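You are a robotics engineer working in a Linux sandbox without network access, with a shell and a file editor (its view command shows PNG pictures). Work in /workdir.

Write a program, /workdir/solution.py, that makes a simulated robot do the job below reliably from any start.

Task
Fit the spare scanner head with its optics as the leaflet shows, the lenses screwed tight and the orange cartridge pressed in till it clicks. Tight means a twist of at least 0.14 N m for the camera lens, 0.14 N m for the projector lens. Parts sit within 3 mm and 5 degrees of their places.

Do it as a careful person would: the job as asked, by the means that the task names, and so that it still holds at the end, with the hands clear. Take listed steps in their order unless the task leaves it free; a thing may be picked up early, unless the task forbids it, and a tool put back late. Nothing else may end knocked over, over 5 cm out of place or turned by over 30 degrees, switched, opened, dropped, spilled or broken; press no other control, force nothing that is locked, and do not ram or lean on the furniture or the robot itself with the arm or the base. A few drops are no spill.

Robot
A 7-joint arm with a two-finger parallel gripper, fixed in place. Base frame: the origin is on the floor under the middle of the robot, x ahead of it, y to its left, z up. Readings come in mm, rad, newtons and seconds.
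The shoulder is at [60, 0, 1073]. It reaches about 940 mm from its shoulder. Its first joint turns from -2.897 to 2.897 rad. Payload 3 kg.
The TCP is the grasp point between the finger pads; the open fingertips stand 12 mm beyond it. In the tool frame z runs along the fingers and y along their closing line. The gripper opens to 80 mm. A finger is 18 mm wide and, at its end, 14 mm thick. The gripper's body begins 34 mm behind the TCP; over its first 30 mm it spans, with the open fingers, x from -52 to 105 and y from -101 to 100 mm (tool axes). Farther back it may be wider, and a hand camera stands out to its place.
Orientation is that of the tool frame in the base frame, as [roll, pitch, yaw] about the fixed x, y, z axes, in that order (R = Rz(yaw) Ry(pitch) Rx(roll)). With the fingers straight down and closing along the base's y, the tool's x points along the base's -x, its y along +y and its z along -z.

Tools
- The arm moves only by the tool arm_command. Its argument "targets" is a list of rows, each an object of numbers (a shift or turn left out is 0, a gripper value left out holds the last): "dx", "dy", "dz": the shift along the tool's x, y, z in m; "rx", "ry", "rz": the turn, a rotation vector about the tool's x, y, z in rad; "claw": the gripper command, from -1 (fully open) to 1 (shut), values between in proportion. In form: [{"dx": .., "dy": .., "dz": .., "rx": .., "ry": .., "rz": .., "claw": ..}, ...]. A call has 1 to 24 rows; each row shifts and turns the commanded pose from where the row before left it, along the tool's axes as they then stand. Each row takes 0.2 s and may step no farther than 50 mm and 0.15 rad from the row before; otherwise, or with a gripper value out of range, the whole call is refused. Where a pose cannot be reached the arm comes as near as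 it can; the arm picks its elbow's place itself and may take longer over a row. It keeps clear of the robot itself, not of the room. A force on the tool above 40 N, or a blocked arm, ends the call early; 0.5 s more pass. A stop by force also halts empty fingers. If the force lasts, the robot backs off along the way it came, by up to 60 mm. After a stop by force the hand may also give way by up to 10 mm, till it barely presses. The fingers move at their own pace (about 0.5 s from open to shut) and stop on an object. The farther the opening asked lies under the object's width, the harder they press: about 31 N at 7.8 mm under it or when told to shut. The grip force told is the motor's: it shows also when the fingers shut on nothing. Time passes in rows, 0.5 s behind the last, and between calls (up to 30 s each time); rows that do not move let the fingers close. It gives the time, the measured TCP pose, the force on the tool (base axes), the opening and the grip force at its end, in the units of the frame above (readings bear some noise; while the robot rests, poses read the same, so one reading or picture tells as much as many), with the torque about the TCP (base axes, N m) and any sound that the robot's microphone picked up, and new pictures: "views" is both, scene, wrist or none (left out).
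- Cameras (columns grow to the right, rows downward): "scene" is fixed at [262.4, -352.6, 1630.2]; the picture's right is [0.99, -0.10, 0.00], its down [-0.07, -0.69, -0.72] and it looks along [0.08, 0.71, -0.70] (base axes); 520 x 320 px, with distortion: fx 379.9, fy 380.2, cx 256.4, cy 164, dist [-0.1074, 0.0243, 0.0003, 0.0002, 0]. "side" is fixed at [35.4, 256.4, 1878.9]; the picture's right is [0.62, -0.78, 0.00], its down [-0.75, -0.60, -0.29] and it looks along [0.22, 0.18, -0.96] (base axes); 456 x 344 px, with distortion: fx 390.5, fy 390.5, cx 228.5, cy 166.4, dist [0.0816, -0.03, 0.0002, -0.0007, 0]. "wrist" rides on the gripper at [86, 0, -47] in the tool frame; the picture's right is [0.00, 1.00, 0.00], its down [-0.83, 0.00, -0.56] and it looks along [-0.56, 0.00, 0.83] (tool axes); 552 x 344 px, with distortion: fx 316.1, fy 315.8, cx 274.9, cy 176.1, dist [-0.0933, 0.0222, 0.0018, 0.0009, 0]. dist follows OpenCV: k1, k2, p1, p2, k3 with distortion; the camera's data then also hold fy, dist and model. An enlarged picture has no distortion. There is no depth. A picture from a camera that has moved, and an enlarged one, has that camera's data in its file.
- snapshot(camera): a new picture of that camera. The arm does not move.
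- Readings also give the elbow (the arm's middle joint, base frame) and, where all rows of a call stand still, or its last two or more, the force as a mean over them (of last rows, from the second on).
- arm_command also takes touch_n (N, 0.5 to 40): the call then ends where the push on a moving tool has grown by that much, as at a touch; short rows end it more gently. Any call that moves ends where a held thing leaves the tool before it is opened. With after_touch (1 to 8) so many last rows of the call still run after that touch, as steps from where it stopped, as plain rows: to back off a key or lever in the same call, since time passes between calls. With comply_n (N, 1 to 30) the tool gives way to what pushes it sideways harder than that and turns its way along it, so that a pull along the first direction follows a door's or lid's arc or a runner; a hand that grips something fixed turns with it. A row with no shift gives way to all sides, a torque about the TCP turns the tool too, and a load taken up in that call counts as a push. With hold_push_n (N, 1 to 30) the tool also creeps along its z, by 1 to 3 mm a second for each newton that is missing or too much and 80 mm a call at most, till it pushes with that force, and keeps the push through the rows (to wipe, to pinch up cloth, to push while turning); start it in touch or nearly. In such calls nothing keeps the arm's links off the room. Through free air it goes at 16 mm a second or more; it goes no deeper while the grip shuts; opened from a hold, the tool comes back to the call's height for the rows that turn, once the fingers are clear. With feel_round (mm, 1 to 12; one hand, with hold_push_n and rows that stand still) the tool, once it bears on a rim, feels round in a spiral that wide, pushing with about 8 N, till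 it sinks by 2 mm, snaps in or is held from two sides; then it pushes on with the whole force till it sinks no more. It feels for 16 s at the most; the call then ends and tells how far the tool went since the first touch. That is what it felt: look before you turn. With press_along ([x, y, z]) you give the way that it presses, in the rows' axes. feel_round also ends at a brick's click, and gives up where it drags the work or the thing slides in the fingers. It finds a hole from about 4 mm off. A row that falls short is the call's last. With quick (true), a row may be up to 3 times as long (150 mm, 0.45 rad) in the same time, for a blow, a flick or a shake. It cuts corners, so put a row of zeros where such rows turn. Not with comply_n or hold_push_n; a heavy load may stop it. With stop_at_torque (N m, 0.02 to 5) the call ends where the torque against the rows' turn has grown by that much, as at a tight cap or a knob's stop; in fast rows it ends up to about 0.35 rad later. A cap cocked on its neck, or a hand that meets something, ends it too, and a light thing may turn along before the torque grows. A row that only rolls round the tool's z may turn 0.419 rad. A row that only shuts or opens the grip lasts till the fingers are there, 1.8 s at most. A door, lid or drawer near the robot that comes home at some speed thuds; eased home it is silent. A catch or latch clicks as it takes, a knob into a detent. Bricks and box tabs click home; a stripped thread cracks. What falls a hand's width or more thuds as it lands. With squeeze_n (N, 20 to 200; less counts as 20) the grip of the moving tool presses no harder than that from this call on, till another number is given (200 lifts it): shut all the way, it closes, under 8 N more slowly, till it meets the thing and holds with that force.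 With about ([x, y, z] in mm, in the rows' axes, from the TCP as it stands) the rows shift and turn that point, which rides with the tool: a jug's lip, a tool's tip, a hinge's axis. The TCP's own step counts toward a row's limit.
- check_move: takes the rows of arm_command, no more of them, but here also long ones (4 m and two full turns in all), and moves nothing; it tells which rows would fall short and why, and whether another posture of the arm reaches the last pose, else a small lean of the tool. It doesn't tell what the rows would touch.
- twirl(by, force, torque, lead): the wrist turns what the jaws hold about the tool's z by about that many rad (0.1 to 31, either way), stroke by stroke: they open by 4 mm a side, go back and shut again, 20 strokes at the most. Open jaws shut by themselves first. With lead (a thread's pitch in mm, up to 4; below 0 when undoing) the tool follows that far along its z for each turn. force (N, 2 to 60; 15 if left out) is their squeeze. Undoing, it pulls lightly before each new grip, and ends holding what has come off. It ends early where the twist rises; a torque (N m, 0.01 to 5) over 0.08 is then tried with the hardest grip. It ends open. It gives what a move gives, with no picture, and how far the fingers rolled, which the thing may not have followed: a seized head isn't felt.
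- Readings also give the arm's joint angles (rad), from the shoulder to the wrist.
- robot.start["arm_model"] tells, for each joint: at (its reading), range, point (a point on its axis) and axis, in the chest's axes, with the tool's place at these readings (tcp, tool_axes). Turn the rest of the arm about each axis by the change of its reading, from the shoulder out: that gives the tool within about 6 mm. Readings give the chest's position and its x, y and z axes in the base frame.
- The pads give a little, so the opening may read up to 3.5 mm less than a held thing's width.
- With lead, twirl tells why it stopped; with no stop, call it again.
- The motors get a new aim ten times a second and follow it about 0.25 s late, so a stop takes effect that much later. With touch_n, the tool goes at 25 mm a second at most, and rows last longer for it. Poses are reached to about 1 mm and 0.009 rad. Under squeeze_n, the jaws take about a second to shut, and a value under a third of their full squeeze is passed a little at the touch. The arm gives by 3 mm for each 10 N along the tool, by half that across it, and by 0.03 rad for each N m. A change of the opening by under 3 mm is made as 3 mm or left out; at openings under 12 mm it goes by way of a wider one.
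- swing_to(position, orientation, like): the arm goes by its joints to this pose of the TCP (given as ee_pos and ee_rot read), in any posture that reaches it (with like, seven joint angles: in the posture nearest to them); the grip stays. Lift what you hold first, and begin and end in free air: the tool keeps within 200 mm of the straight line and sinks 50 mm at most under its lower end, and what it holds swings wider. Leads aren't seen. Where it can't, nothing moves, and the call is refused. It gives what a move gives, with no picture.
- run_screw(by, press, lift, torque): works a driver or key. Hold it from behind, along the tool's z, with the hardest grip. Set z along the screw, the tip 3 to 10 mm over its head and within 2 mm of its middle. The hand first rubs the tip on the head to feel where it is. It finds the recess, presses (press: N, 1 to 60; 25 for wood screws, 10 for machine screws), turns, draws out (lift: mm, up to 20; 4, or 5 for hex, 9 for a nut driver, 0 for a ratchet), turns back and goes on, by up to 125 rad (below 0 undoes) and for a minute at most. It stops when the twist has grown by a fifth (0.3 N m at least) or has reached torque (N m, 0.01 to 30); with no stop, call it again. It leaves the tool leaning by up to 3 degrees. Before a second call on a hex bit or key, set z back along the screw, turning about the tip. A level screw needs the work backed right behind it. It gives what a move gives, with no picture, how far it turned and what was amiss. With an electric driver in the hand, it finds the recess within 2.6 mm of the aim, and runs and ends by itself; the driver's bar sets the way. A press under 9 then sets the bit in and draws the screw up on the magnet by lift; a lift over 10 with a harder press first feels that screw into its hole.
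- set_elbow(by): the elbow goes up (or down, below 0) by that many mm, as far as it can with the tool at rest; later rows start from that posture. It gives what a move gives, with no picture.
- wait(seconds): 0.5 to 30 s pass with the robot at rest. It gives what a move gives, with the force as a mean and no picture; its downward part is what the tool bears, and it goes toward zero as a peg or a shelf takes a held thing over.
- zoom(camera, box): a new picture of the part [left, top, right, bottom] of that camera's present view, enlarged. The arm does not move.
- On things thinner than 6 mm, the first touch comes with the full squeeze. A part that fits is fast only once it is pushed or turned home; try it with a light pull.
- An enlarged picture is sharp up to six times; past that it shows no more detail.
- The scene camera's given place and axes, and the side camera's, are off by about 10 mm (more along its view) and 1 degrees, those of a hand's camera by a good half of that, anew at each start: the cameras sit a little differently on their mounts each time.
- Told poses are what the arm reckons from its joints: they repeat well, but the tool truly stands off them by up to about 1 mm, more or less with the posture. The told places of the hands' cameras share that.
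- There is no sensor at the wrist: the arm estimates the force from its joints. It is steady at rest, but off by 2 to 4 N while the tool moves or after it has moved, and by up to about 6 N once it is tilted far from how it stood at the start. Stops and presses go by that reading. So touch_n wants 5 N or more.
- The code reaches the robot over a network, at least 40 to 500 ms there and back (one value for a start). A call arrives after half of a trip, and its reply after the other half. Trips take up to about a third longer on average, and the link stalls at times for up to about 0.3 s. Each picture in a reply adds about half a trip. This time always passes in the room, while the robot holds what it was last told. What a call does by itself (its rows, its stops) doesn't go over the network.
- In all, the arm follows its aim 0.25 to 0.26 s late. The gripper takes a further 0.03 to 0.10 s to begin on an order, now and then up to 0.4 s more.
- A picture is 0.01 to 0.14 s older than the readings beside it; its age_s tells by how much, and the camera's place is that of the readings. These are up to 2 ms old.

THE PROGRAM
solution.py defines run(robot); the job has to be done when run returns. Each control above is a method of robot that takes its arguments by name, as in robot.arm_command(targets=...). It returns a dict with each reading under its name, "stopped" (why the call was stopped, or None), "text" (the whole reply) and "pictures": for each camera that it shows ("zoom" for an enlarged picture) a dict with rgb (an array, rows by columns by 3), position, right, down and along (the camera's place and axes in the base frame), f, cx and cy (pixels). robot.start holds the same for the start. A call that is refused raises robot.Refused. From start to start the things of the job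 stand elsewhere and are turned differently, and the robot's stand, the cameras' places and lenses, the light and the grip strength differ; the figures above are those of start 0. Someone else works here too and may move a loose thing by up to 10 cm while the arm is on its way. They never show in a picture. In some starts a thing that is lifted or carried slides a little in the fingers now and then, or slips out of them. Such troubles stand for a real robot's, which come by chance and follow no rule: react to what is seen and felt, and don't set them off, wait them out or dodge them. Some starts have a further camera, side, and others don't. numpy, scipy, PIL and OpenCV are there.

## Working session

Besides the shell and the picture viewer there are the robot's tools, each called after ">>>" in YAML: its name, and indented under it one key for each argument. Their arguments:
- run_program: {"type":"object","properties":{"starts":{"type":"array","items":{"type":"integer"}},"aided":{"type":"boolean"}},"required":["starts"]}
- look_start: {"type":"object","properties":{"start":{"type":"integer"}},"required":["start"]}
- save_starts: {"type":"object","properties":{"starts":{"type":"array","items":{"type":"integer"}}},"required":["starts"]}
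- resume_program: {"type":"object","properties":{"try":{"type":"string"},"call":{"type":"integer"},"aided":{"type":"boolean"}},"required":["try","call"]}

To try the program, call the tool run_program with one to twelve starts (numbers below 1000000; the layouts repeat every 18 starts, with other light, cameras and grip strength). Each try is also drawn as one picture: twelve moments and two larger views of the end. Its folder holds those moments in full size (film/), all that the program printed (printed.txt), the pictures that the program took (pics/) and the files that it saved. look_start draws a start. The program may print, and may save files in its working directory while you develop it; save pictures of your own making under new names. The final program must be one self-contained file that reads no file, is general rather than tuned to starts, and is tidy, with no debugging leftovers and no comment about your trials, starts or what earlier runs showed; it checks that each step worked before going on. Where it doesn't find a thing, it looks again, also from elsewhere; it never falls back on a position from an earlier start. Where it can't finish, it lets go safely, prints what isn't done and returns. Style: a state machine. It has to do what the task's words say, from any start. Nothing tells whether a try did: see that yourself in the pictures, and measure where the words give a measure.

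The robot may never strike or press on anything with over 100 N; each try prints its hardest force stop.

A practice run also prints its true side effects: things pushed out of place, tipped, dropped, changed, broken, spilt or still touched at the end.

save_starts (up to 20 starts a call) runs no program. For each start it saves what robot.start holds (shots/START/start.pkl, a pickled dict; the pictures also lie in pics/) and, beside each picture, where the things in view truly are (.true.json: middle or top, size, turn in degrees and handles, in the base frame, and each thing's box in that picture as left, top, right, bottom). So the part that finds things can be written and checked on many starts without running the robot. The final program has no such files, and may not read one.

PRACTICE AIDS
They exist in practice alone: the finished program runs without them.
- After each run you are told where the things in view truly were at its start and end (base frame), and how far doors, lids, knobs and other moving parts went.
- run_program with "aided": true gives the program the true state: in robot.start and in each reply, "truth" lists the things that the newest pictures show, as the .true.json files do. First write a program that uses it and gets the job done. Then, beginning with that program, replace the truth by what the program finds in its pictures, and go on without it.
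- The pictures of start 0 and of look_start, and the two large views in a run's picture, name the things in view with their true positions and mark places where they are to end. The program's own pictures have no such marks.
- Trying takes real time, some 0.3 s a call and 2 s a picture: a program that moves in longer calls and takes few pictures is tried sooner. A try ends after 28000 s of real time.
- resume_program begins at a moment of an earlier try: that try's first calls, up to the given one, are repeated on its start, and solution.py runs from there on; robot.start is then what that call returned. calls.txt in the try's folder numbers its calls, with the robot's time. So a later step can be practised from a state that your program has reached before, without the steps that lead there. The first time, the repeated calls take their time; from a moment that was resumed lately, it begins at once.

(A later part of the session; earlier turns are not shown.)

```bash
cd /workdir && cat src/b_vision.py
```

```text
# ---------------------------------------------------------------- vision

class View:
    """A picture, balanced to the white of the room, and its camera's frame."""

    def __init__(self, picture, camera, cover=()):
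        self.camera = camera
        self.focal = np.array([picture["f"], picture.get("fy", picture["f"])])
        self.centre = np.array([picture["cx"], picture["cy"]])
        self.dist = np.array(picture.get("dist", np.zeros(5)), float)
        rgb = picture["rgb"].astype(np.float32) + 1
        pixels = rgb.reshape(-1, 3)[::7]
        grey = pixels[pixels.min(1) > 0.72 * pixels.max(1)]
        white = np.median(grey[grey[:, 1] >= np.percentile(grey[:, 1], 60)], axis=0)
        self.rgb = rgb / white
        self.screens = []       # solids that may hide what is looked for
        self.free = np.zeros(rgb.shape[:2], np.uint8)
        self.free[2:-2, 2:-2] = 1
        for points in cover:
            cv2.fillConvexPoly(self.free, cv2.convexHull(self.project(points).astype(np.int32)), 0)

    @property
    def eye(self):
        return self.camera[:3, 3]

    def project(self, points):
        local = (points - self.eye) @ self.camera[:3, :3]
        flat = np.clip(local[..., :2] / np.maximum(local[..., 2:], 1), -2, 2)
        square = (flat * flat).sum(-1, keepdims=True)
        k1, k2, p1, p2, k3 = self.dist
        skew = np.array([p2, p1])
        gain = 1 + square * (k1 + square * (k2 + square * k3)) + 2 * (flat @ skew)[..., None]
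        return (flat * gain + square * skew) * self.focal + self.centre

    def on_plane(self, pixels, height):
        """Where the rays through these pixels meet a level plane."""
        flat = (np.reshape(pixels, (-1, 1, 2)) - self.centre) / self.focal
        flat = cv2.undistortPoints(flat, np.eye(3), self.dist)[:, 0]
        rays = np.c_[flat, np.ones(len(flat))] @ self.camera[:3, :3].T
        return self.eye + rays * ((height - self.eye[2]) / np.minimum(rays[:, 2:], -0.01))

    @cached_property
    def shades(self):
        """For each colour, an image that is high on things of that colour."""
        red, green, blue = cv2.split(self.rgb)
        light = (red + green + blue) / 3
        return {"blue": blue - (red + green) / 2, "yellow": (red + green) / 2 - blue,
                "orange": red - (green + blue) / 2, "bright": light, "dark": -light}

    @cached_property
    def slopes(self):
        smooth = {name: cv2.GaussianBlur(shade, (0, 0), 1.2) for name, shade in self.shades.items()}
        return {name: np.stack(np.gradient(shade)[::-1], -1) for name, shade in smooth.items()}

    @cached_property
    def masks(self):
        red, green, blue = cv2.split(cv2.GaussianBlur(self.rgb, (0, 0), 1))
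        warm = (blue < 0.55 * red) & (red > 0.2)
        return {"blue": (blue > 1.5 * np.maximum(red, green)) & (blue > 0.3),
                "yellow": warm & (green > 0.68 * red), "orange": warm & (green <= 0.68 * red),
                "green": (green > 1.15 * red) & (blue > 1.05 * red) & (green > 0.95 * blue),
                "bright": green > 0.45, "dark": green < 0.45}

    def read(self, image, pixels):
        """The image at the nearest pixels."""
        columns, rows = np.moveaxis(np.rint(pixels).astype(int), -1, 0)
        return image[np.clip(rows, 0, len(image) - 1), np.clip(columns, 0, image.shape[1] - 1)]

    def edges(self, colour, pixels, normals, span):
        """Along each normal: how far off the colour ends, and how sharply."""
        steps = np.arange(-span - 2, span + 2.1, 0.5)
        spots = pixels[:, None] + steps[:, None] * normals[:, None]
        values = map_coordinates(self.shades[colour], [spots[..., 1], spots[..., 0]],
                                 order=1, mode="nearest")
        fall = -2 * gaussian_filter1d(values, 1.4, axis=1, order=1)
        peak = (fall[:, 1:-1] >= fall[:, :-2]) & (fall[:, 1:-1] > fall[:, 2:])
        best = (peak * fall[:, 1:-1] * np.exp(-(steps[1:-1] / span) ** 2)).argmax(1)
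        rows = np.arange(len(pixels))
        before, top, after = (fall[rows, best + k] for k in range(3))
        shift = np.clip((after - before) / (2 * (2 * top - before - after) + 1e-9), -1, 1)
        return steps[best + 1] + shift / 2, top * peak[rows, best]


ANGLES = np.linspace(0, 2 * np.pi, 40, endpoint=False)
CIRCLE = np.stack([np.cos(ANGLES), np.sin(ANGLES), 0 * ANGLES], 1)
TANGENTS = np.cross([0, 0, 1], CIRCLE)
FAINTEST_EDGE = 0.025


def round_outline(piece, eye):
    """Points and tangents on the silhouette of a Round, and its two end circles."""
    low = CIRCLE * piece.low_radius + [0, piece.offset, piece.low]
    high = CIRCLE * piece.high_radius + [0, piece.offset, piece.high]
    if piece.low == piece.high:
        return high, TANGENTS, high
    facing = (np.cross(TANGENTS, high - low) * (eye - low)).sum(1)
    front = (facing > 0) != piece.hole
    on_low, on_high = front != (eye[2] < piece.low), front != (eye[2] > piece.high)
    points, tangents = [low[on_low], high[on_high]], [TANGENTS[on_low], TANGENTS[on_high]]
    if not piece.hole:
        count = int(abs(piece.high - piece.low) / 3)
        for k in np.flatnonzero(front != np.roll(front, 1)):
            share = facing[k] / (facing[k] - facing[k - 1])
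            start, end = (ring[k] + share * (ring[k - 1] - ring[k]) for ring in (low, high))
            points.append(np.linspace(start, end, count + 2)[1:-1])
            tangents.append(np.tile((end - start) / norm(end - start), (count, 1)))
    return np.vstack(points), np.vstack(tangents), np.vstack([low, high])


def outline(view, part):
    """The part's outline in this view: its own points, their pixels and outward normals."""
    eye = apply(inv(part.place), view.eye)
    pieces = [round_outline(piece, eye) for piece in part.kind.outline]
    hulls = [cv2.convexHull(view.project(apply(part.place, ends)).astype(np.float32))
             for _, _, ends in pieces]
    found = []
    for piece, (points, tangents, _), hull in zip(part.kind.outline, pieces, hulls):
        pixels = view.project(apply(part.place, points))
        along = view.project(apply(part.place, points + 0.1 * tangents)) - pixels
        normals = along[:, ::-1] * [1, -1] / (norm(along, axis=1, keepdims=True) + 1e-9)
        outward = ((pixels - hull.mean((0, 1))) * normals).sum(1) > 0
        normals[outward == piece.hole] *= -1
        shown = np.ones(len(points), bool)
        if part.kind in (CARTRIDGE, CAMERA) and not piece.hole:
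            other = hulls[hull is hulls[0]]
            shown = np.array([cv2.pointPolygonTest(other, tuple(p), True) < -1 for p in pixels])
        elif part.kind.colour == "yellow" and not piece.hole:
            shown = np.abs(points[:, 0]) > 14
        if view.screens:
            shown &= in_sight(view.eye, apply(part.place, points), view.screens, -0.3)
        found.append((points[shown], pixels[shown], normals[shown]))
    return [np.vstack(column) for column in zip(*found)]


def best_shift(view, colour, pixels, normals, reach):
    """The shift in the picture at which an outline lies best on edges, and its score."""
    shifts = np.array(list(product(range(-reach, reach + 1), repeat=2)))
    spots = pixels + shifts[:, None]
    fall = -(view.read(view.slopes[colour], spots) * normals).sum(-1) * view.read(view.free, spots)
    scores = np.tanh(fall / (2 * FAINTEST_EDGE)).sum(1) / max(len(pixels), 1)
    return shifts[scores.argmax()], scores.max()


def slid(view, part, reach):
    """The part moved on its level to where its outline matches best within reach pixels."""
    _, pixels, normals = outline(view, part)
    shift, score = best_shift(view, part.kind.colour, pixels, normals, reach)
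    place = part.place.copy()
    place[:3, 3] = view.on_plane(view.project(part.middle) + shift, part.middle[2])[0]
    return Part(part.kind, place, score)


def sightings(view, part, span):
    """The edges found near the outline: the part's points, the edge pixels, their normals."""
    points, pixels, normals = outline(view, part)
    offsets, strength = view.edges(part.kind.colour, pixels, normals, span)
    good = (strength > FAINTEST_EDGE) & (view.read(view.free, pixels) > 0)
    return points[good], (pixels + offsets[:, None] * normals)[good], normals[good]


def fitted(view, part, freedom):
    """The part laid on the edges; freedom is the spread allowed to its shift and its turn."""
    spread = np.diag(np.array(freedom, float))
    if part.kind is not GUARD:
        spread[3:, 3:] -= np.outer(part.axis, part.axis) @ spread[3:, 3:]
    change = np.zeros(7)        # the seventh value swells the outline, as blur does

    def moved(values):
        return Part(part.kind, nudged(part.place, spread @ values[:6]))

    def misses(values):
        pixels = view.project(apply(moved(values).place, points))
        return ((pixels - found) * normals).sum(1) + 0.4 * values[6]

    for span in (5, 3, 2):
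        points, found, normals = sightings(view, moved(change), span)
        for _ in range(3):
            miss = misses(change)
            slope = np.stack([misses(change + step) - miss for step in np.eye(7) * 1e-3], 1) * 1e3
            weighted = slope.T / (1 + (miss / (0.3 * span)) ** 2)
            change -= np.linalg.solve(weighted @ slope + np.eye(7), weighted @ miss + change)
    result = moved(change)
    pixels = outline(view, result)[1]
    tolerance = 0.7 + 0.4 * view.focal[0] / norm(result.middle - view.eye)
    in_view = max(view.read(view.free, pixels).sum(), min(0.5 * len(pixels), 45), 12)
    result.support = (np.abs(misses(change)) < tolerance).sum() / in_view
    return result


ON_TABLE = (20, 20, 0, 0, 0, 0.3)


def candidates(view, kind, allowed, floor=0., on_side=False):
    """Things of this kind in the view, the clearest first, at places that allowed() accepts."""
    height, width = view.free.shape
    grid = np.array(list(product(range(6, width, 12), range(6, height, 12))))
    reach = 31 if kind in (HOOD, GUARD_RING, MOUNT, CAMERA) else 9
    near = cv2.dilate(view.masks[kind.colour] * view.free, np.ones((reach, reach), np.uint8))
    grid = grid[view.read(near, grid) > 0]
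    if not len(grid):
        return []
    level = np.mean([piece.high for piece in kind.outline]) + kind.height / 2
    spots = view.on_plane(grid, floor + (kind.radius if on_side else level))
    guesses = []
    for x, y, _ in spots[allowed(spots)]:
        shapes = ([lying(kind, x, y, yaw) for yaw in np.arange(12) * np.pi / 6] if on_side
                  else [standing(kind, x, y, floor)])
        guesses += [slid(view, shape, 7) for shape in shapes]
    tried, found = [], []
    for guess in sorted(guesses, key=lambda part: -part.support):
        if guess.support > 0.3 and not any(
                norm(guess.middle - other.middle) < 10 and guess.axis @ other.axis > 0.5
                for other in tried):
            tried.append(guess)
            found.append(fitted(view, slid(view, guess, 3), ON_TABLE))
    return distinct([part for part in found if part.support > 0.65 and has_its_colour(view, part)])


def has_its_colour(view, part):
    def on_circle(image, radius, height):
        return view.read(image, view.project(apply(part.place, CIRCLE * radius + [0, 0, height])))

    light = view.shades["bright"]
    if part.kind is PROJECTOR:
        glass, barrel = on_circle(light, 10, 25), on_circle(light, 20, 20)
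        return (np.percentile(glass, 80) < 0.7 * np.percentile(barrel, 20)
                and abs(np.median(on_circle(view.shades["blue"], 10, 25)) - 0.07) < 0.14)
    if part.kind is MOUNT and on_circle(view.masks["green"], 29, -7).mean() < 0.4:
        return False
    radius, height = {HOOD: (25, 14), CAMERA: (18, 15), GUARD_RING: (27, -4),
                      MOUNT: (15, 0)}.get(part.kind, (5, 0))
    return on_circle(view.masks[part.kind.colour], radius, height).mean() > 0.6


def distinct(parts):
    """The best supported of those parts that claim the same place."""
    kept = []
    for part in sorted(parts, key=lambda part: -part.support):
        if all(norm((part.middle - other.middle)[:2]) > 0.7 * (part.kind.radius + other.kind.radius)
               for other in kept):
            kept.append(part)
    return kept


def row_of_three(rings):
    """The middle and the heading of three rings in a row at the mounts' pitch, or None."""
    for first, last in combinations([ring.middle for ring in rings], 2):
        middle = (first + last) / 2
        if (abs(norm(last - first) / (2 * MOUNT_PITCH) - 1) < 0.04
                and any(norm(ring.middle - middle) < 6 for ring in rings)):
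            return middle, heading(last - first)
    return None


def green_blocks(view):
    """Middle and long-axis heading of each green patch that has the size of the head."""
    mask = cv2.morphologyEx(view.masks["green"].astype(np.uint8), cv2.MORPH_OPEN, np.ones((3, 3)))
    for contour in cv2.findContours(mask, cv2.RETR_EXTERNAL, cv2.CHAIN_APPROX_NONE)[0]:
        points = view.on_plane(contour, USUAL_TABLE_HEIGHT + 35)[:, :2].astype(np.float32)
        middle, (length, width), angle = cv2.minAreaRect(points)
        if length < width:
            length, width, angle = width, length, angle + 90
        if 250 < length < 450 and 70 < width < 190 and 300 < norm(middle) < 900:
            yield abs(length - 335), np.array(middle), np.radians(angle)


def distance_to(solids, points):
    return np.min([solid.distance(points) for solid in solids], axis=0)


def in_sight(eye, points, solids, margin=2.):
    """Which of the points no solid hides from the eye."""
    rays = points + np.linspace(0, 1, 30)[:, None, None] ** 2 * (eye - points)
    return distance_to(solids, rays).min(0) > margin


def parts_in(view, kinds, fixtures):
    """The loose parts of these kinds that the view shows on the table."""
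    def open_table(points):
        return (np.abs(points[:, :2]) < TABLE_HALF).all(1) & in_sight(view.eye, points, fixtures)

    found = []
    for kind in kinds:
        if kind is GUARD:
            row = row_of_three(candidates(view, GUARD_RING, open_table))
            if row:
                guard = standing(GUARD, *row[0][:2], yaw=row[1] % np.pi - np.pi / 2)
                found.append(fitted(view, guard, ON_TABLE))
        else:
            found += candidates(view, kind, open_table)
            if kind is CARTRIDGE:
                found += candidates(view, kind, open_table, on_side=True)
    return distinct([part for part in found if part.support > 0.65 and open_table(part.middle[None])[0]])
```

```bash
cd /workdir && cat src/d_plan.py; cat src/dev.py; cat build.sh; cat ed.py; cat off.py
```

```text
# ---------------------------------------------------------------- planning

HOVER, CLOSE = 95, 36
LEAN_TO_PICK, TURN_TO_STAND = -0.38, 1.42
HOOD_WALL, HOOD_FLARE = 6, 0.125
YAWS = np.arange(-34, 55) * 0.08
HALF_TURNS = np.arange(-2, 3) * np.pi


@dataclass
class Grasp:
    pose: np.ndarray
    width: float
    purpose: str            # "fit" the part, "stand" it up, or only "shift" it to a better place
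    spare: float = 16       # how much wider than the part the fingers come down
    skew: tuple = (0, 0)    # the yaw and roll by which the closing pads turn the part

    @property
    def opening(self):
        return min(self.width + self.spare, FULLY_OPEN)

    @property
    def square(self):
        """The pose that would take the part without turning it."""
        return self.pose - [0, 0, 0, self.skew[0], 0, self.skew[1]]

    def resembles(self, pose):
        return norm((self.pose - pose)[:3]) < 6 and norm((self.pose - pose)[3:]) < 0.35

    def hold(self, part, tool):
        """The part in the frame of the tool that has closed on it, midway between the pads."""
        miss = apply(inv(tool), self.pose[:3]) * [1, 0, 1]
        return part.seen_from(frame(miss) @ inv(tool_frame(self.square)))


def grip_at(point, tips, yaw, pitch=0., roll=0., width=0., short=0.):
    """The pose over point with the fingers' lowest corner at the height tips.

    A leaning hand may stay short of the point and hold the part with the ends of its pads.
    """
    drop = 12 * np.cos(pitch) + 9 * abs(np.sin(pitch)) + (width / 2 + 20) * abs(np.sin(roll))
    back = np.sign(pitch) * short * np.array([np.cos(yaw), np.sin(yaw)])
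    return np.array([*(point[:2] + back), tips + drop, yaw, pitch, roll])


def guard_grasps(part):
    tips = part.middle[2] - GUARD.height / 2 + GUARD.tips
    tabs = apply(part.place, [[0, -TAB_OFFSET, 0], [0, TAB_OFFSET, 0]])
    yaws = heading(part.place[:, 0]) + HALF_TURNS
    yield [Grasp(grip_at(tab, tips, yaw + np.pi / 2), GUARD.width, "fit")
           for tab, yaw in product(tabs, yaws)]
    for leans in ((0,), (-0.3, 0.3, 0.6)):
        yield [Grasp(grip_at(tab, tips, yaw, lean), TAB_LENGTH, "shift")
               for tab, yaw, lean in product(tabs, yaws, leans)]
    yield [Grasp(grip_at(tab, tips, yaw + np.pi / 2, lean), GUARD.width, "shift")
           for tab, yaw, lean in product(tabs, yaws, (-0.3, 0, 0.3))]


def upright_grasps(part):
    kind = part.kind
    tips = part.middle[2] - kind.height / 2 + kind.tips

    def around(leans, short=0):
        deeper = 5 * (kind in (FILTER, HOOD) and any(leans))
        return [Grasp(grip_at(part.middle, tips - deeper, yaw, lean, short=short), kind.width,
                      "shift" if lean else "fit", spare)
                for yaw, lean, spare in product(YAWS, leans, (16, 8))]

    yield from map(around, ((0,), (-0.2, 0.2), (-0.38, 0.4), (0.55, 0.7)))
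    for roll in (HOOD_FLARE, 0.3, 0.45, 0.53) * (kind is HOOD):
        yield [Grasp(grip_at(part.middle + side * 25 * np.array([-np.sin(yaw), np.cos(yaw), 0]),
                             tips - 7, yaw, lean, side * roll), HOOD_WALL, "shift",
                     skew=(0, side * (roll - HOOD_FLARE)))
               for yaw, lean, side in product(YAWS, (-0.38, -0.25, -0.12, 0, 0.3), (-1, 1))]
    for short in (3, 6, 8)[:2 + (kind is FILTER)]:
        yield around((0.55, 0.7, 0.82, 0.92, 1.0), short)


def lying_grasps(part):
    kind = part.kind
    yaws, width = heading(-part.axis) + HALF_TURNS, 2 * kind.radius
    tips = max(part.middle[2] - 10, 2.5)
    ends = [part.middle + side * part.axis * (kind.height / 2 - 5) for side in (1, 0, -1)]
    yield [Grasp(grip_at(ends[0], tips, yaw, LEAN_TO_PICK), width, "stand") for yaw in yaws[::2]]
    for leans, skew, roll, short in (((0, -0.3, 0.3), 0, 0.15, 0), ((0, -0.38, 0.4), 0.5, 0.15, 0),
                                     ((-0.4, 0.6, 0.8, 0.92), 0.5, 0.25, 8)):
        turns = list(product(yaws, leans, np.unique(np.linspace(-skew, skew, 5)), (0, -roll, roll)))
        across = [Grasp(grip_at(end, tips, yaw + skew, lean, roll, width), width, "shift",
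                        16 + 20 * abs(skew), (skew, roll))
                  for end, (yaw, lean, skew, roll) in product(ends, turns)]
        yield across + [Grasp(grip_at(part.middle, tips, yaw + (np.pi + skew) / 2, lean, roll,
                                      kind.height, short), kind.height, "shift", 16, (skew / 2, roll))
                        for yaw, lean, skew, roll in turns]


def grasp_choices(part):
    """Groups of grasps of the part, the most useful group first."""
    if part.kind is GUARD:
        return guard_grasps(part)
    return upright_grasps(part) if part.upright else lying_grasps(part)


class Bench:
    """What stands where, and the ways for the hand among these things."""

    def __init__(self, arm):
        self.arm = arm
        self.loose, self.fitted = [], []

    def fixtures(self):
        return [*FURNITURE, *(solid for part in self.fitted for solid in part.solids())]

    def obstacles(self, but=None):
        return self.fixtures() + [solid for part in self.loose if part is not but
                                  for solid in part.solids()]

    def note(self, view, kinds):
        """Bring the loose parts up to date with this view."""
        found = parts_in(view, kinds, self.fixtures())
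        for part in self.loose:
            pixels = outline(view, part)[1]
            plain = (view.read(view.free, pixels).all()
                     and in_sight(view.eye, part.skin()[::9] + [0, 0, 4], self.obstacles(part)).all())
            if not (plain and fitted(view, part, ON_TABLE).support < 0.5):
                found.append(Part(part.kind, part.place, 0.5))
        self.loose = distinct(found)

    def clearance(self, poses, opening, held=None, but=None):
        """The least gap between the hand, with what it holds, and the things around."""
        shape = np.vstack([HAND_BODY, *fingers(opening), *([held.skin()] if held else [])])
        solids, fixtures, least = self.obstacles(but), self.fixtures(), np.inf
        for pose in poses:
            points = apply(tool_frame(pose), shape)
            near = [solid for solid in solids if solid.distance(pose[:3]) < 150] + list(FURNITURE[-2:])
            wrist, _, across = self.arm.posture(pose)
            least = min(least, distance_to(near, points).min(), 3 * points[:, 2].min() + 2,
                        distance_to(fixtures, wrist - [0, 0, WRIST_SAG * across ** 2]) - WRIST_RADIUS)
            if least < 0:
                break
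        return least

    def room_for(self, grasp, part, ease):
        """The clearance on the way into the grasp; none if the arm lacks that ease there."""
        way = [grasp.pose, backed(grasp.pose, 30), backed(grasp.pose, HOVER)]
        if all(self.arm.reaches(pose, ease) for pose in way[::2]):
            return self.clearance(way, grasp.opening, but=part)
        return 0

    def sight_of(self, part, pose):
        """The share of the part that nothing hides from the hand camera at this pose."""
        eye = (tool_frame(pose) @ self.arm.mount)[:3, 3]
        around = apply(part.place, CIRCLE[::8] * part.kind.radius / 2)
        return in_sight(eye, around, self.obstacles(part)).mean()

    def grasps(self, part):
        """The grasps of the part that are in reach and leave room, the best first."""
        def best(rated, count):
            return [grasp for _, grasp in sorted(rated, key=lambda entry: -entry[0])[:count]]

        doubtful = []
        for group in grasp_choices(part):
            good = []
            for grasp in group:
                room = self.room_for(grasp, part, -0.6)
                handy = np.pi / 2 * (part.kind is GUARD and grasp.purpose == "fit")
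                merit = (min(room, 9) + min(grasp.spare, 16) / 3 - abs(grasp.pose[3] - handy)
                         - 6 * norm(grasp.skew) - 2 * abs(self.arm.posture(grasp.pose)[2]))
                if room > 1:
                    merit += 5 * self.sight_of(part, backed(grasp.pose, CLOSE))
                if room >= 4 and self.room_for(grasp, part, 0):
                    good.append((merit, grasp))
                elif room > 1:
                    doubtful.append((merit, grasp))
            yield from best(good, 4)
        yield from best(doubtful, 30)

    def blockers(self, part):
        """The loose parts that stand in the way of the best grasps that the part would have alone."""
        alone = Bench(self.arm)
        alone.fitted = self.fitted
        for _, grasp in zip(range(8), alone.grasps(part)):
            hand = np.vstack([apply(tool_frame(backed(grasp.pose, distance)),
                                    np.vstack([HAND_BODY, *fingers(grasp.opening)]))
                              for distance in (0, 30, HOVER)])
            yield from [other for other in self.loose if other is not part
                        and distance_to(other.solids(), hand).min() < 4]

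    def routes(self, goal, opening, held=None):
        """Clear ways from the arm's pose to goal, the lowest and shortest first."""
        start = self.arm.aim
        at_ends = self.clearance([start, goal], opening, held)
        margins = sorted({min(margin, at_ends - 1) for margin in (14, 4)}, reverse=True)
        for margin, rise, lane in product(margins, (0, 20, 45, 80, 130), (None, -20, -110, -250)):
            level = max(start[2], goal[2]) + rise
            way = [np.r_[pose[:2], level, pose[3:]] for pose in (start, goal)]
            if lane is not None:
                way[1:1] = [np.r_[min(pose[0], lane), pose[1:]] for pose in way]
            way = [pose for before, pose in zip((start, *way), (*way, goal))
                   if np.abs(pose - before).max() > 1e-6]
            poses = [pose for before, after in zip((start, *way), way)
                     for pose in between(before, after, 25, 0.2)]
            if all(self.arm.reaches(pose, -0.6) for pose in poses[:-1]) and all(
                    self.clearance([pose], opening, held) >= margin for pose in poses):
                yield way

    def way_to(self, goal, opening, held=None, then=()):
        """A clear way to goal that the robot can follow, and on through then; or None."""
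        for _, way in zip(range(2), self.routes(np.array(goal, float), opening, held)):
            if self.arm.can_follow([*way, *then]):
                return way
        return None

    def rests(self, held, grasp, shunned):
        """Poses that set the held part on free table, away from the shunned solids and easy to take."""
        here, lean = self.arm.aim, grasp.square[4:] + [TURN_TO_STAND * (grasp.purpose == "stand"), 0]
        poses = [np.array([x, y, 0, yaw, *lean])
                 for x, y, yaw in product(range(-150, 30, 30), range(-400, 401, 40), YAWS[2::4])]
        for pose in sorted(poses, key=lambda pose: norm((pose - here)[:2]) + 50 * abs(pose[3] - here[3])
                           + 1500 * max(abs(self.arm.posture(pose)[2]), 0.3)):
            skin = held.seen_from(tool_frame(pose)).skin()
            pose[2] = -skin[:, 2].min()
            if (np.abs(skin[:, :2]).max(0) > np.subtract(TABLE_HALF, 15)).any():
                continue
            part = held.seen_from(tool_frame(pose))
            if part.upright:
                part = standing(part.kind, *part.middle[:2], yaw=heading(part.place[:, 0]))
            if (self.arm.reaches(pose, 0.2)
                    and distance_to(self.obstacles() + shunned, part.skin()).min() > 20
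                    and self.clearance([pose, pose + 50 * UP], grasp.opening) > 7
                    and self.easy_to_take(part)):
                yield pose, part

    def easy_to_take(self, part):
        return any(abs(grasp.pose[3]) < 2 and grasp.spare >= 16 and self.room_for(grasp, part, 0.3) > 7
                   for grasp in next(grasp_choices(part)))


# ================================================================ development harness
import pickle, time, traceback
np.set_printoptions(precision=2, suppress=True, linewidth=200)
LOG = []
TRACE = open('trace.txt', 'w', buffering=1)
def trace(*a): print(*a, file=TRACE)
class Proxy:
    def __init__(s, robot):
        s.robot = robot; s.start = robot.start; s.Refused = robot.Refused; s.n = 0; s.job = None
    def __getattr__(s, name):
        def call(**kw):
            s.n += 1
            r = getattr(s.robot, name)(**kw)
            j = s.job
            if name == 'check_move':
                trace(f'  #{s.n} check', r['text'][:260].replace('\n', ' | ')); return r
            if 'ee_pos' in r:
                T = inv(j.arm.bench) @ frame(r['ee_pos'], Rotation.from_euler('xyz', r['ee_rot']).as_rotvec())
                p = tool_pose(T, j.arm.aim[3])
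                extra = [l for l in r['text'].split('\n') if l.startswith(('heard', 'the tool went'))]
                opts = {k: v for k, v in kw.items() if k != 'targets'}
                trace(f"  #{s.n} t{r['t']:.0f} n{len(kw.get('targets', []))} [{p[0]:.1f} {p[1]:.1f} {p[2]:.1f} | {p[3]:.3f} {p[4]:.3f} {p[5]:.3f}] F{r['ft_force']} Tz{r['ft_torque'][2]} w{r['width']} q7 {r['joint angles'][6]:.2f}", opts or '', (r['stopped'] or '')[11:75], extra or '')
            if r.get('pictures'):
                tr = [(t['name'], apply(inv(j.arm.bench), t['centre']).round(1), t['tilt'] if 'tilt' in t else None) for t in r.get('truth', [])]
                LOG.append(dict(n=s.n, state=getattr(j, 'state_name', ''), reply={k: v for k, v in r.items()}, bench=j.arm.bench.copy(), mount=j.arm.mount.copy(), yaw=j.arm.aim[3], held=j.held and (j.held.kind.name, j.held.place.copy()), step=len(j.bench.fitted), target=j.target and (j.target.kind.name, j.target.place.copy()), loose=[(q.kind.name, q.place.copy()) for q in j.bench.loose]))
                if getattr(j, 'target', None) is not None and tr:
                    near = min(tr, key=lambda t: norm(t[1] - (j.target.middle if not j.held else apply(T, j.held.middle))))
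                    trace('      truth', *near, '' if not j.held else f'in tool {apply(inv(T), near[1])}')
            return r
        return call
def dev_run(robot, main):
    t0 = time.time(); c0 = time.process_time()
    proxy = Proxy(robot)
    try:
        main(proxy)
    except Exception:
        traceback.print_exc()
    finally:
        pickle.dump(LOG, open('log.pkl', 'wb'))
        print('real', round(time.time() - t0), 'cpu', round(time.process_time() - c0), time.strftime('%H:%M:%S', time.gmtime(t0)))

def wrap_state(name):
    f = getattr(Job, name)
    def g(self):
        self.state_name = name
        trace(f'== {name} step {len(self.bench.fitted)} cpu {time.process_time():.0f}')
        try:
            r = f(self)
        except Exception as e:
            trace('   !!', repr(e)); raise
        if name == 'survey': trace('   loose', [(q.kind.name[:4], *q.middle[:2].round().astype(int).tolist()) for q in self.bench.loose])
        if name == 'sight' and self.target: trace('   target', self.target.kind.name, self.target.middle, self.target.axis, self.grasp.purpose, self.grasp.pose, self.grasp.width, self.grasp.spare)
        if name == 'take': trace('   held', self.held.middle, self.held.axis)
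        if name == 'screw': trace('   turned', round(self.turned, 2), 'centre', self.goal[:2])
        if name in ('calibrate', 'touch_head', 'find_head'): trace('   bench', self.arm.bench[:3, 3], 'mount', self.arm.mount[:3, 3])
        if name == 'bring': trace('   goal', self.goal)
        return r
    g.__name__ = name
    setattr(Job, name, g)
for _n in [k for k, f in vars(Job).items() if callable(f) and f.__code__.co_argcount == 1 and k not in ('run', 'observe', 'back_off', 'stroke')]: wrap_state(_n)
FITS = []; _fitted = fitted
def fitted(*a):
    FITS[:] = [_fitted(*a)]; return FITS[0]
_track = Job.track
def track(self, view):
    old = self.target.middle.copy(); FITS.clear(); r = _track(self, view); trace('   track', r, *((round(float(FITS[-1].support), 2), FITS[-1].middle - old) if FITS else ('hidden',))); return r
Job.track = track
def run(robot):
    def main(proxy):
        proxy.job = Job(proxy); proxy.job.run()
    dev_run(robot, main)
#!/bin/bash
cd /workdir; cat src/a_base.py src/b_vision.py src/c_arm.py src/d_plan.py src/e_job.py > final.py
if [ "$1" = final ]; then cp final.py solution.py; else cat final.py src/dev.py > solution.py; fi
python3 -m py_compile solution.py && wc -l solution.py
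def sub(f,a,b,n=1):
    s=open(f).read(); assert s.count(a)==n,(f,a,s.count(a))
    open(f,'w').write(s.replace(a,b))
def cut(f,a,b,new):
    s=open(f).read(); assert s.count(a)==1,(a,s.count(a)); i=s.index(a); j=s.index(b,i) if b else len(s); open(f,'w').write(s[:i]+new+s[j:])
A,B,C,D,J,V=[f'/workdir/src/{x}.py' for x in ('a_base','b_vision','c_arm','d_plan','e_job','dev')]
import sys,pickle,time,glob
for f in ('a_base','b_vision','c_arm','d_plan','e_job'): exec(open(f'/workdir/src/{f}.py').read())
np.set_printoptions(precision=2,suppress=True,linewidth=200)
def load(run): return pickle.load(open(glob.glob(f'/workdir/runs/{run}*/log.pkl')[0] if not run[-1].isdigit() or '_' not in run else f'/workdir/runs/{run}/log.pkl','rb'))
def tool_of(e):
    r=e['reply']; return inv(e['bench'])@frame(r['ee_pos'],Rotation.from_euler('xyz',r['ee_rot']).as_rotvec())
def view_of(e):
    r=e['reply']; T=tool_of(e)
    cover=[apply(T,f*[1.15,1,1.1]) for f in fingers(r['width']-2)]
    return View(r['pictures']['wrist'],T@e['mount'],cover)
def draw(e,parts=(),s=2,free=False,label=True):
    view=view_of(e); rgb=e['reply']['pictures']['wrist']['rgb'].copy()
    if free: rgb[(view.free==0)&(cv2.dilate(view.free,np.ones((3,3)))>0)]=(0,255,255)
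    im=cv2.resize(rgb,None,fx=s,fy=s,interpolation=cv2.INTER_CUBIC)
    for p in parts:
        for q in outline(view,p)[1]: cv2.circle(im,tuple(((q+.5)*s-.5).round().astype(int).tolist()),1,(255,0,0),-1)
        if label: cv2.putText(im,f'{p.kind.name[:4]} {p.support:.2f}',tuple((view.project(p.middle)*s+[10,-20]).astype(int).tolist()),0,.5,(0,255,0),1)
    cv2.putText(im,f"{e['n']} {e['state']}",(4,14),0,.5,(255,255,0),1)
    return im
def sheet(ims,cols=2,scale=1,out='v/a.png'):
    ims=list(ims)
    while len(ims)%cols: ims.append(ims[0]*0)
    im=np.vstack([np.hstack(ims[k:k+cols]) for k in range(0,len(ims),cols)]); cv2.imwrite('/workdir/'+out,cv2.resize(im,None,fx=scale,fy=scale,interpolation=cv2.INTER_AREA)[...,::-1])
KINDS={k.name:k for k in (FILTER,CAMERA,PROJECTOR,GUARD,HOOD,CARTRIDGE)}
```

```bash
cd /workdir && cat src/e_job.py
```

```text
# ---------------------------------------------------------------- the job

STEPS = (*((FILTER, y) for y in MOUNTS_Y),
         *zip((CAMERA, PROJECTOR, CAMERA), MOUNTS_Y),
         (GUARD, MOUNTS_Y[1]),
         *((HOOD, y) for y in MOUNTS_Y),
         (CARTRIDGE, PORT_Y))
CALIBRATION_POSES = ((-30, 25, 180, 0, 0, 0), (-20, 60, 150, 0.9, 0, 0), (-20, 50, 140, 0, 0, -0.3),
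                     (-25, 25, 140, 0, 0.4, 0), (-10, 25, 112, 0, 0, 0), (-50, 25, 150, 0, -0.25, 0),
                     (-20, 0, 140, 0, 0, 0.3), (-20, -10, 150, -0.9, 0, 0))
SURVEY_POSES = ((-105, -300, 270, 0, 0.15, 0), (-105, 0, 270, 0, 0.15, 0), (-105, 300, 270, 0, 0.15, 0))
SEARCH_POSES = ((-60, 400, 230, 0.3, 0, 0), (-30, 250, 230, -0.5, 0, 0), (-150, 130, 230, 0, 0.2, 0),
                (-150, -130, 230, 0, 0.2, 0), (-30, -250, 230, 0.5, 0, 0), (-60, -400, 230, -0.3, 0, 0))
PARK_POSE = (-110, 0, 260, 0, 0, 0)
STROKE = 2.4
TIGHT = 0.22            # N m: the twist asked for, and a margin for the reading
GUARD_LEAN = 0.08
SEATED = 3              # how far over its seat a part may seem to stand
MOST_SLIDE = 22         # how far a part may have sunk in the fingers
MOST_SETBACKS, MOST_APPROACHES, MOST_STROKES = 10, 24, 20


class Job:
    """The state machine: each state is a method that returns the next state."""

    def __init__(self, robot):
        self.arm = Arm(robot)
        self.bench = Bench(self.arm)
        self.calibrated = False
        self.target = None      # the loose part that the hand is after
        self.grasp = None
        self.held = None        # the part in the hand, in the tool frame
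        self.goal = None        # the tool pose that seats the part; None while no part is near its seat
        self.turned = 0.        # how far the lens has been screwed in
        self.setbacks = 0       # this and the next two start afresh with each step
        self.tried = []         # the grasp poses that the hand has gone for
        self.shunned = []       # where nothing is to be set down

    def run(self):
        state = self.find_head
        while state:
            try:
                state = state()
            except (Setback, self.arm.robot.Refused) as setback:
                print(f"{state.__name__}: {setback}")
                self.setbacks += 1
                if state == self.give_up:
                    break
                state = self.recover if self.setbacks <= MOST_SETBACKS else self.give_up
        left = STEPS[len(self.bench.fitted):]
        print("Not done: " + ", ".join(kind.name for kind, _ in left) if left else "The head is fitted.")

    @property
    def seat(self):
        kind, y = STEPS[len(self.bench.fitted)]
        return standing(kind, 0, y, kind.seat)

    @property
    def kind(self):
        return self.seat.kind

    @property
    def holding(self):
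        return self.held is not None and self.arm.width > EMPTY

    def observe(self):
        view = self.arm.look()
        self.bench.note(view, dict.fromkeys(kind for kind, _ in STEPS[len(self.bench.fitted):]))
        return view

    def follow(self, way, opening=None):
        for pose in way:
            self.arm.move(pose, opening=opening)

    def travel(self, goal):
        """Go to goal by a clear way, if there is one."""
        way = self.bench.way_to(goal, self.arm.width, self.held)
        self.follow(way or [])
        return way is not None

    def let_go(self, opening):
        self.arm.grip(opening)
        self.held = None

    # ---- taking stock

    def find_head(self):
        """Find the head from afar, then its mounts from above."""
        arm = self.arm
        pictures = arm.robot.start["pictures"]
        if self.setbacks:
            pictures = {name: arm.robot.snapshot(camera=name)["pictures"][name] for name in pictures}
        blocks = sorted((block for picture in pictures.values()
                         for block in green_blocks(View(picture, camera_frame(picture)))),
                        key=lambda block: block[0])
        if not blocks:
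            arm.move(arm.aim + 0.5 * YAW)
            raise Setback("the head is not in sight")
        _, middle, along = blocks[self.setbacks % len(blocks)]
        yaw = heading(middle) + wrap(2 * (along + np.pi / 2 - heading(middle))) / 2
        arm.shift_bench(inv(arm.bench) @ frame((*middle, USUAL_TABLE_HEIGHT), (0, 0, yaw)))
        self.follow([np.r_[-110, arm.aim[1], 260, arm.aim[3:]], (-90, MOUNTS_Y[1], 230, 0, 0, 0)], FULLY_OPEN)
        view = arm.look()
        for depth in (0, -10, 10, -20, 20, -30, 30):        # the camera's place is least sure along its view
            view.camera = arm.tool @ arm.mount @ frame((0, 0, depth))
            row = row_of_three(candidates(view, MOUNT, lambda spots: np.abs(spots[:, 0]) < 110, MOUNT_HEIGHT))
            if row:
                arm.mount = inv(arm.tool) @ view.camera
                arm.shift_bench(frame((*row[0][:2], 0), (0, 0, row[1] % np.pi - np.pi / 2))
                                @ frame((0, -MOUNTS_Y[1], 0)))
                return self.touch_head
        raise Setback("the mounts are not in sight")

    def touch_head(self):
        """Take the height of the head by touching it between two mounts."""
        arm = self.arm
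        level = grip_at(np.array([0, np.mean(MOUNTS_Y[:2])]), HEAD_HEIGHT, 0)
        arm.move(level + 25 * UP, opening=0)
        if arm.feel(level - 25 * UP):
            raise Setback("the head is not under the fingers")
        arm.push(TOUCH, 4)
        arm.shift_bench(frame((0, 0, arm.pose[2] - level[2])))
        arm.move(arm.aim + 45 * UP)
        return self.calibrate

    def calibrate(self):
        """Look at the mounts from many sides, which fixes the head's place and the camera's."""
        shots = []
        for pose in CALIBRATION_POSES:
            self.arm.move(pose, opening=FULLY_OPEN)
            shots.append((self.arm.look(), self.arm.tool))
        self.arm.calibrate(shots)
        self.arm.move(self.arm.aim + 60 * UP)
        self.calibrated, self.setbacks = True, 0
        return self.survey

    def survey(self):
        """Look over the whole table, and from more places while the next part is missing."""
        for count, pose in enumerate(SURVEY_POSES + SEARCH_POSES, 1):
            if self.travel(pose):
                self.observe()
            if count >= len(SURVEY_POSES) and any(part.kind is self.kind for part in self.bench.loose):
                return self.choose
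        raise Setback(f"no {self.kind.name} is to be seen")

    # ---- picking up

    def choose(self):
        """Pick the part for the next step, or one that stands in its way, and go over it."""
        parts = sorted((part for part in self.bench.loose if part.kind is self.kind),
                       key=lambda part: norm(part.middle - self.arm.shoulder))
        if not parts:
            return self.survey
        if len(self.tried) > MOST_APPROACHES:
            print(f"choose: the {self.kind.name} does not come to hand")
            return self.give_up
        if any(self.approach(part) for part in parts):
            return self.sight
        self.shunned.append(Solid(frame(parts[0].middle), (160, 100)))
        if any(self.approach(other) for other in dict.fromkeys(self.bench.blockers(parts[0]))):
            return self.sight
        raise Setback(f"the {self.kind.name} cannot be reached")

    def approach(self, part):
        """Go over the part with the fingers open, for a grasp that has not failed twice."""
        for grasp in self.bench.grasps(part):
            if sum(grasp.resembles(pose) for pose in self.tried) >= 2:
                continue
            way = self.bench.way_to(backed(grasp.pose, HOVER), max(grasp.opening, self.arm.width),
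                                    then=[grasp.pose])
            if way is not None:
                self.target, self.grasp = part, grasp
                self.tried.append(grasp.pose)
                self.follow(way, grasp.opening)
                return True
        return False

    def track(self, view):
        """Let the grasp follow the target as the view shows it. Tells whether it may still be there."""
        whole = len(outline(view, self.target)[0])
        view.screens = self.bench.obstacles()
        if view.read(view.free, outline(view, self.target)[1]).sum() < 0.3 * whole:
            return True
        part = fitted(view, slid(view, self.target, 8), ON_TABLE)
        if part.support < 0.6 or norm(part.middle - self.target.middle) > 8:
            return False
        motion = part.place @ inv(self.target.place)
        if part.upright and part.kind is not GUARD:
            motion = frame(part.middle - self.target.middle)
        self.grasp.pose = tool_pose(motion @ tool_frame(self.grasp.pose), self.grasp.pose[3])
        self.target.place = part.place
        return True

    def sight(self):
        """Measure the part from above and again from close by; if it has moved, plan anew."""
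        arm, bench, grasp = self.arm, self.bench, self.grasp
        view = self.observe()
        bench.loose = [part for part in bench.loose if part.kind is not self.target.kind
                       or norm(part.middle - self.target.middle) > 8]
        if not self.track(view):
            return self.choose
        if bench.clearance([grasp.pose, backed(grasp.pose, 30)], grasp.opening) < 0.5:
            bench.loose.append(self.target)
            return self.choose
        arm.move(backed(grasp.pose, CLOSE))
        if self.track(arm.look()):
            return self.take
        arm.move(backed(grasp.pose, HOVER))
        self.observe()
        return self.choose

    def pick_up(self, goal):
        """Come down round the target, close on it and draw it gently to goal."""
        arm, grasp, name = self.arm, self.grasp, self.target.kind.name
        if not arm.feel(grasp.pose, near=1.5):
            raise Setback("something is in the way of the fingers")
        arm.grip(0)
        if not max(grasp.width - 8, EMPTY) < arm.width < grasp.width + 2.5 + 30 * norm(grasp.skew):
            raise Setback(f"the fingers did not close on the {name}")
        self.held = grasp.hold(self.target, arm.tool)
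        if not arm.feel(goal, near=10) or not self.holding:
            self.let_go(grasp.opening)
            raise Setback(f"the {name} did not come along")

    def take(self):
        pose = self.grasp.pose
        self.pick_up(backed(pose, 25) + 20 * UP)
        return self.bring if self.grasp.purpose == "fit" and self.held.kind is self.kind else self.set_down

    def set_down(self):
        """Put the held part where, and the way round that, it is easy to take."""
        arm, name = self.arm, self.held.kind.name
        for _, (pose, part) in zip(range(12), self.bench.rests(self.held, self.grasp, self.shunned)):
            way = self.bench.way_to(pose + 35 * UP, arm.width, self.held, then=[pose])
            if way is not None:
                self.shunned.append(Solid(frame(part.middle), (5, 100)))
                self.follow(way)
                arm.feel(pose - 4 * UP, near=9)
                if arm.pose[2] - pose[2] > MOST_SLIDE or not self.holding:
                    raise Setback(f"the {name} did not come down on the table")
                self.let_go(self.grasp.opening)
                self.bench.loose.append(part)
                arm.move(arm.aim + 50 * UP, step=25)
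                return self.choose
        raise Setback(f"there is no free place for the {name}")

    # ---- fitting

    def seated_pose(self, yaw):
        """The tool pose at which the held part sits in its seat.

        The guard goes in with the hand leaning a little away from the leaflet.
        """
        place = self.seat.place
        if self.kind is GUARD:
            pivot = frame((0, 0, GUARD.seat + 4))
            place = (frame((0, 0, GUARD.radius * GUARD_LEAN)) @ pivot
                     @ frame(turn=(0, -GUARD_LEAN, 0)) @ inv(pivot) @ place)
        tool = tool_frame([0, 0, 0, yaw, 0, 0])
        tool = frame(turn=np.cross(tool[:3, :3] @ self.held.axis, place[:3, 2])) @ tool
        tool[:3, 3] = place[:3, 3] - tool[:3, :3] @ self.held.middle
        return tool_pose(tool, yaw)

    def bring(self):
        """Carry the part over its seat."""
        yaw = {GUARD: np.copysign(np.pi / 2, self.grasp.pose[3]), CARTRIDGE: 0.8,
               CAMERA: STROKE / 2, PROJECTOR: STROKE / 2}.get(self.kind, 0)
        self.goal = self.seated_pose(yaw)
        if not self.travel(self.goal + (self.kind.entry + 16) * UP):
            raise Setback(f"there is no way to the seat of the {self.kind.name}")
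        self.arm.sounds, self.turned = "", 0.
        return self.insert

    def insert(self):
        """Lower the part till it bears; where it may have caught on a rim, feel for the way in."""
        arm = self.arm
        arm.advance(self.goal - 4 * UP, step=4, touch_n=TOUCH)
        before = np.inf
        while self.holding and self.goal[2] + SEATED < arm.pose[2] < before - 1.5:
            before = arm.pose[2]
            arm.push(12, 3, feel_round=3)
            self.goal[:2] = arm.pose[:2]
        self.let_go(self.grasp.width + 10)
        return self.probe

    def probe(self):
        """Feel with the fingertips whether the part is in its seat, over it or not there at all."""
        arm, kind = self.arm, self.kind
        level = grip_at(self.goal, kind.seat + kind.height, *self.goal[3:])
        if not self.travel(level + (kind.entry + 8) * UP):
            raise Setback(f"there is no way to the seat of the {kind.name}")
        arm.grip(kind.rim)
        arm.feel(level - 8 * UP, near=8 + SEATED)
        rise = arm.pose[2] - level[2]
        if rise < -THREAD_DEPTH - SEATED:
            self.goal = None
            raise Setback(f"the {kind.name} is not in its seat")
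        if rise > SEATED:
            return self.retake
        return self.screw if kind in LENSES else self.press if kind is CARTRIDGE else self.next_step

    def retake(self):
        """Lift off the part that the fingertips have found perched, to take it afresh from the table."""
        arm, kind = self.arm, self.kind
        pose = arm.pose - (kind.height - kind.tips) * UP
        self.target = Part(kind, nudged(self.seat.place, (pose - self.goal) * UP))
        self.grasp = Grasp(pose, kind.width, "shift", skew=(0, pose[5]))
        arm.move(arm.aim + 5 * UP)
        arm.grip(self.grasp.opening)
        self.pick_up(self.goal + (kind.entry + 25) * UP)
        self.goal = None
        return self.set_down

    def screw(self):
        """Turn the lens in, stroke by stroke and slowly toward the end, till it is tight."""
        arm, kind = self.arm, self.kind
        arm.move(arm.aim + 5 * UP)
        arm.grip(kind.width + 10)
        for _ in range(MOST_STROKES):
            tips = kind.seat + kind.tips - THREAD_DEPTH * min(self.turned / THREAD, 1)
            arm.roll(arm.aim[3] - STROKE / 2, 0.4)
            if not arm.feel(grip_at(self.goal, tips, STROKE / 2), near=2.5):
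                raise Setback("something is in the way of the fingers")
            arm.grip(0)
            if abs(arm.width - kind.width) > 4:
                raise Setback(f"the fingers did not close on the {kind.name}")
            self.stroke()
            force, twist = arm.force, arm.twist
            arm.grip(kind.width + 10)
            self.goal[:2] += np.clip(0.08 * (force - arm.force)[:2], -0.8, 0.8)
            if twist - arm.twist > TIGHT and self.turned > THREAD - 0.6:
                return self.next_step
        raise Setback(f"the {kind.name} does not come tight")

    def stroke(self):
        """One turn of the wrist; where the twist rises, it goes on in small steps till it is firm."""
        arm = self.arm
        start, idle, easy = arm.pose[3], arm.twist, THREAD - 0.8 - self.turned
        if easy > 0.2:
            free = arm.roll(min(easy, STROKE), 0.4, stop_at_torque=0.45)
        else:
            free = arm.roll(1.15, 0.05, stop_at_torque=0.35)
        for _ in range(0 if free else 14):
            arm.roll(0.02, 0.02)
            if arm.twist - idle > 2 * TIGHT:
                break
        self.turned += start - arm.pose[3]

    def press(self):
        """Push on the cartridge's cap with the shut fingers, harder each time, till it clicks."""
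        arm = self.arm
        for force, deeper in ((24, 0), (30, 0), (30, 3)):
            arm.push(force, 10)
            arm.advance(arm.aim - deeper * UP, step=1)
            if "snap" in arm.sounds or "click" in arm.sounds:
                return self.next_step
        raise Setback("the cartridge did not click")

    def next_step(self):
        self.back_off()
        self.bench.fitted.append(Part(self.kind, nudged(
            self.seat.place, -THREAD_DEPTH * (self.kind in LENSES) * UP)))
        self.goal, self.setbacks, self.tried, self.shunned = None, 0, [], []
        return self.choose if len(self.bench.fitted) < len(STEPS) else self.park

    # ---- ending, and getting over a setback

    def back_off(self):
        """Draw a low hand back along its fingers, or straight up if that leaves more room."""
        arm = self.arm
        if arm.aim[2] < 140:
            arm.move(max((arm.aim + 60 * UP, backed(arm.aim, 60)), key=lambda pose: self.bench.clearance(
                between(arm.aim, pose, 30, 1), arm.width)), step=20)

    def recover(self):
        """Come free, and go on from what is in the hand, in the seat or on the table."""
        arm = self.arm
        if self.holding or (self.goal is not None and norm((arm.aim - self.goal)[:2]) > 25):
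            self.goal = None
        if not self.holding:
            self.let_go(arm.width + 12 * (arm.width > EMPTY and arm.reply["finger_force"] > 5))
        self.back_off()
        if not self.calibrated:
            return self.find_head
        return self.set_down if self.holding else self.survey if self.goal is None else self.probe

    def give_up(self):
        """Put down what is held, if need be just where the hand is, and draw back."""
        if self.holding:
            with suppress(Setback):
                self.set_down()
        if self.holding:
            self.arm.feel(self.arm.aim * (1 - UP))
            self.let_go(self.grasp.opening)
        self.back_off()
        self.travel(PARK_POSE)

    def park(self):
        self.travel(PARK_POSE)


def run(robot):
    Job(robot).run()
```

```bash
cd /workdir && cat src/x1.py; cat fk.py; cat t15.py; ls runs | tail -30; ls
```

```text
class J: pass
def main(robot):
    j = robot.job = J(); arm = j.arm = Arm(robot)
    B = [b for p in robot.start['pictures'].values() for b in green_blocks(View(p, camera_frame(p)))]
    _, m, a = min(B, key=lambda b: b[0]); a -= np.pi/2
    if np.cos(a - heading(m)) < 0: a += np.pi
    arm.shift_bench(frame((*m, USUAL_TABLE_HEIGHT), (0, 0, a)))
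    arm.move([-110, arm.aim[1], 260, *arm.aim[3:]]); arm.move([-90, 25, 230, 0, 0, 0])
    v = arm.look()
    rings = candidates(v, MOUNT, lambda p: (np.abs(p[:, :2]) < (110, 230)).all(1), MOUNT_HEIGHT)
    print([(r.middle, r.support) for r in rings])
    mid, h = row_of_three(rings); print(mid, h)
    arm.shift_bench(frame((*mid[:2], 0), (0, 0, h % np.pi - np.pi/2)) @ frame((0, -25, 0)))
    shots = []
    for p in ([-30,25,180,0,0,0],[-20,60,150,.9,0,0],[-20,-10,150,-.9,0,0],[-25,25,140,0,.4,0],[-50,25,150,0,-.25,0],[-10,25,112,0,0,0],[-20,0,140,0,0,.3],[-20,50,140,0,0,-.3]):
        arm.move(p); shots.append((arm.look(), arm.tool))
    m0 = arm.mount.copy(); arm.calibrate(shots); print('mount', arm.mount[:3,3], Rotation.from_matrix(arm.mount[:3,:3]@m0[:3,:3].T).as_rotvec()*1000, 'bench', arm.bench[:3,3], np.degrees(heading(arm.bench[:,0])))
    for y in (0, 300, -300):
        arm.move([-105, y, 270, 0, .15, 0]); v = arm.look()
        for q in parts_in(v, (FILTER, CAMERA, PROJECTOR, GUARD, HOOD, CARTRIDGE), FURNITURE):
            c = apply(arm.bench, q.middle); t = min(arm.reply['truth'], key=lambda t: norm(c - t['centre'])); print('   ', q.kind.name, q.middle, round(q.support, 2), t['name'], c - t['centre'])
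    for goal in ([0,-300,100,0,0,0],[300,-700,100,0,0,0],[-100,-300,100,-2.9,0,0],[-450,0,10,0,0,0]):
        r = robot.robot.check_move(targets=arm.rows(between(arm.aim, np.array(goal,float), 200, 1))); print(r)
def run(robot): dev_run(robot, main)
from off import *
def fk(model, start, q):
    """joint points (base frame)"""
    C=np.eye(4); C[:3,:3]=np.array(start['chest axes']).T; C[:3,3]=start['chest position']
    M=np.eye(4); pts=[]; axes=[]
    for at,p,a,qi in zip(model['at'],model['point'],model['axis'],q):
        pts.append(apply(C@M,p)); axes.append((C@M)[:3,:3]@a)
        M=M@frame(p)@frame(turn=np.array(a)*(qi-at))@frame(-np.array(p))
    return np.array(pts),np.array(axes),apply(C@M,model['tcp'])
if __name__=='__main__':
    st=pickle.load(open('shots/16/start.pkl','rb')); m=st['arm_model']; print(m)
    L=load('016_start34')
    for e in L:
        if e['n'] in (397,438,445,452):
            r=e['reply']; pts,axes,tcp=fk(m,st,r['joint angles']); B=inv(e['bench'])
            arm=Arm.__new__(Arm); arm.shoulder=apply(B,pts[1]); pose=tool_pose(tool_of(e),e['yaw'])
            print(e['n'],pose,r['joint angles']); print(apply(B,pts).round(),'tcp',apply(B,tcp).round(),'elbow',apply(B,r['elbow']).round(),'model wrist',arm.posture(pose))
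from fk import *
st=pickle.load(open('shots/16/start.pkl','rb')); m=st['arm_model']
def swivel(pts):
    S,E,W=pts[1],pts[3],pts[5]; u=(W-S)/norm(W-S); v=(E-S)-u*((E-S)@u); up=np.array([0,0,1.])-u*u[2]
    return np.arctan2(np.cross(up,v)@u,up@v)
if __name__=='__main__':
  for k,v in m.items(): print(k,v)
  s={'chest axes':np.eye(3),'chest position':[0,0,1073]}
  for run,q in (('019_start34',[-0.56, 1.346, -1.061, 1.618, 0.545, 1.763, -0.81]),('019_start32',[1.035, 1.312, 0.108, 0.953, -1.166, 0.059, -2.065])):
    L=load(run); B=inv(L[-1]['bench']); pts,axes,tcp=fk(m,s,q); print(apply(B,pts).round().tolist(),(axes@B[:3,:3].T)[5],apply(B,tcp),swivel(pts))
  for run,lo,hi in (('019_start34',340,600),('019_start32',60,170)):
    for e in load(run):
        if lo<e['n']<hi:
            r=e['reply']; pts,axes,tcp=fk(m,s,r['joint angles']); print(e['n'],e['state'],tool_pose(tool_of(e),e['yaw']),np.array(r['joint angles']),'sw %.2f'%swivel(pts))
015_start15
015_start16
015_start17
015_start2
015_start5
015_start6
016_start20
016_start23
016_start26
016_start27
016_start29
016_start30
016_start31
016_start32
016_start34
016_start36
016_start39
016_start40
017_start29
018_start34
019_start23
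019_start27
019_start29
019_start32
019_start34
019_start36
019_start39
019_start40
020_start34
021_start32
__pycache__
build.sh
cal1.npy
e1.py
e2.py
e3.py
e4.py
e5.py
e6.py
e7.py
e8.py
ed.py
final.py
fk.py
geo.py
keep.py
last.sh
mont.py
off.py
pics
plan_test.py
runs
shots
slides.py
solution.py
src
src_v1
src_v2
src_v3
start0
t1.py
t10.py
t11.py
t12.py
t13.py
t14.py
t15.py
t2.py
t3.py
t4.py
t5.py
t6.py
t7.py
t8.py
t9.py
tr.py
tv1.py
tv2.py
v
xlib.py
```

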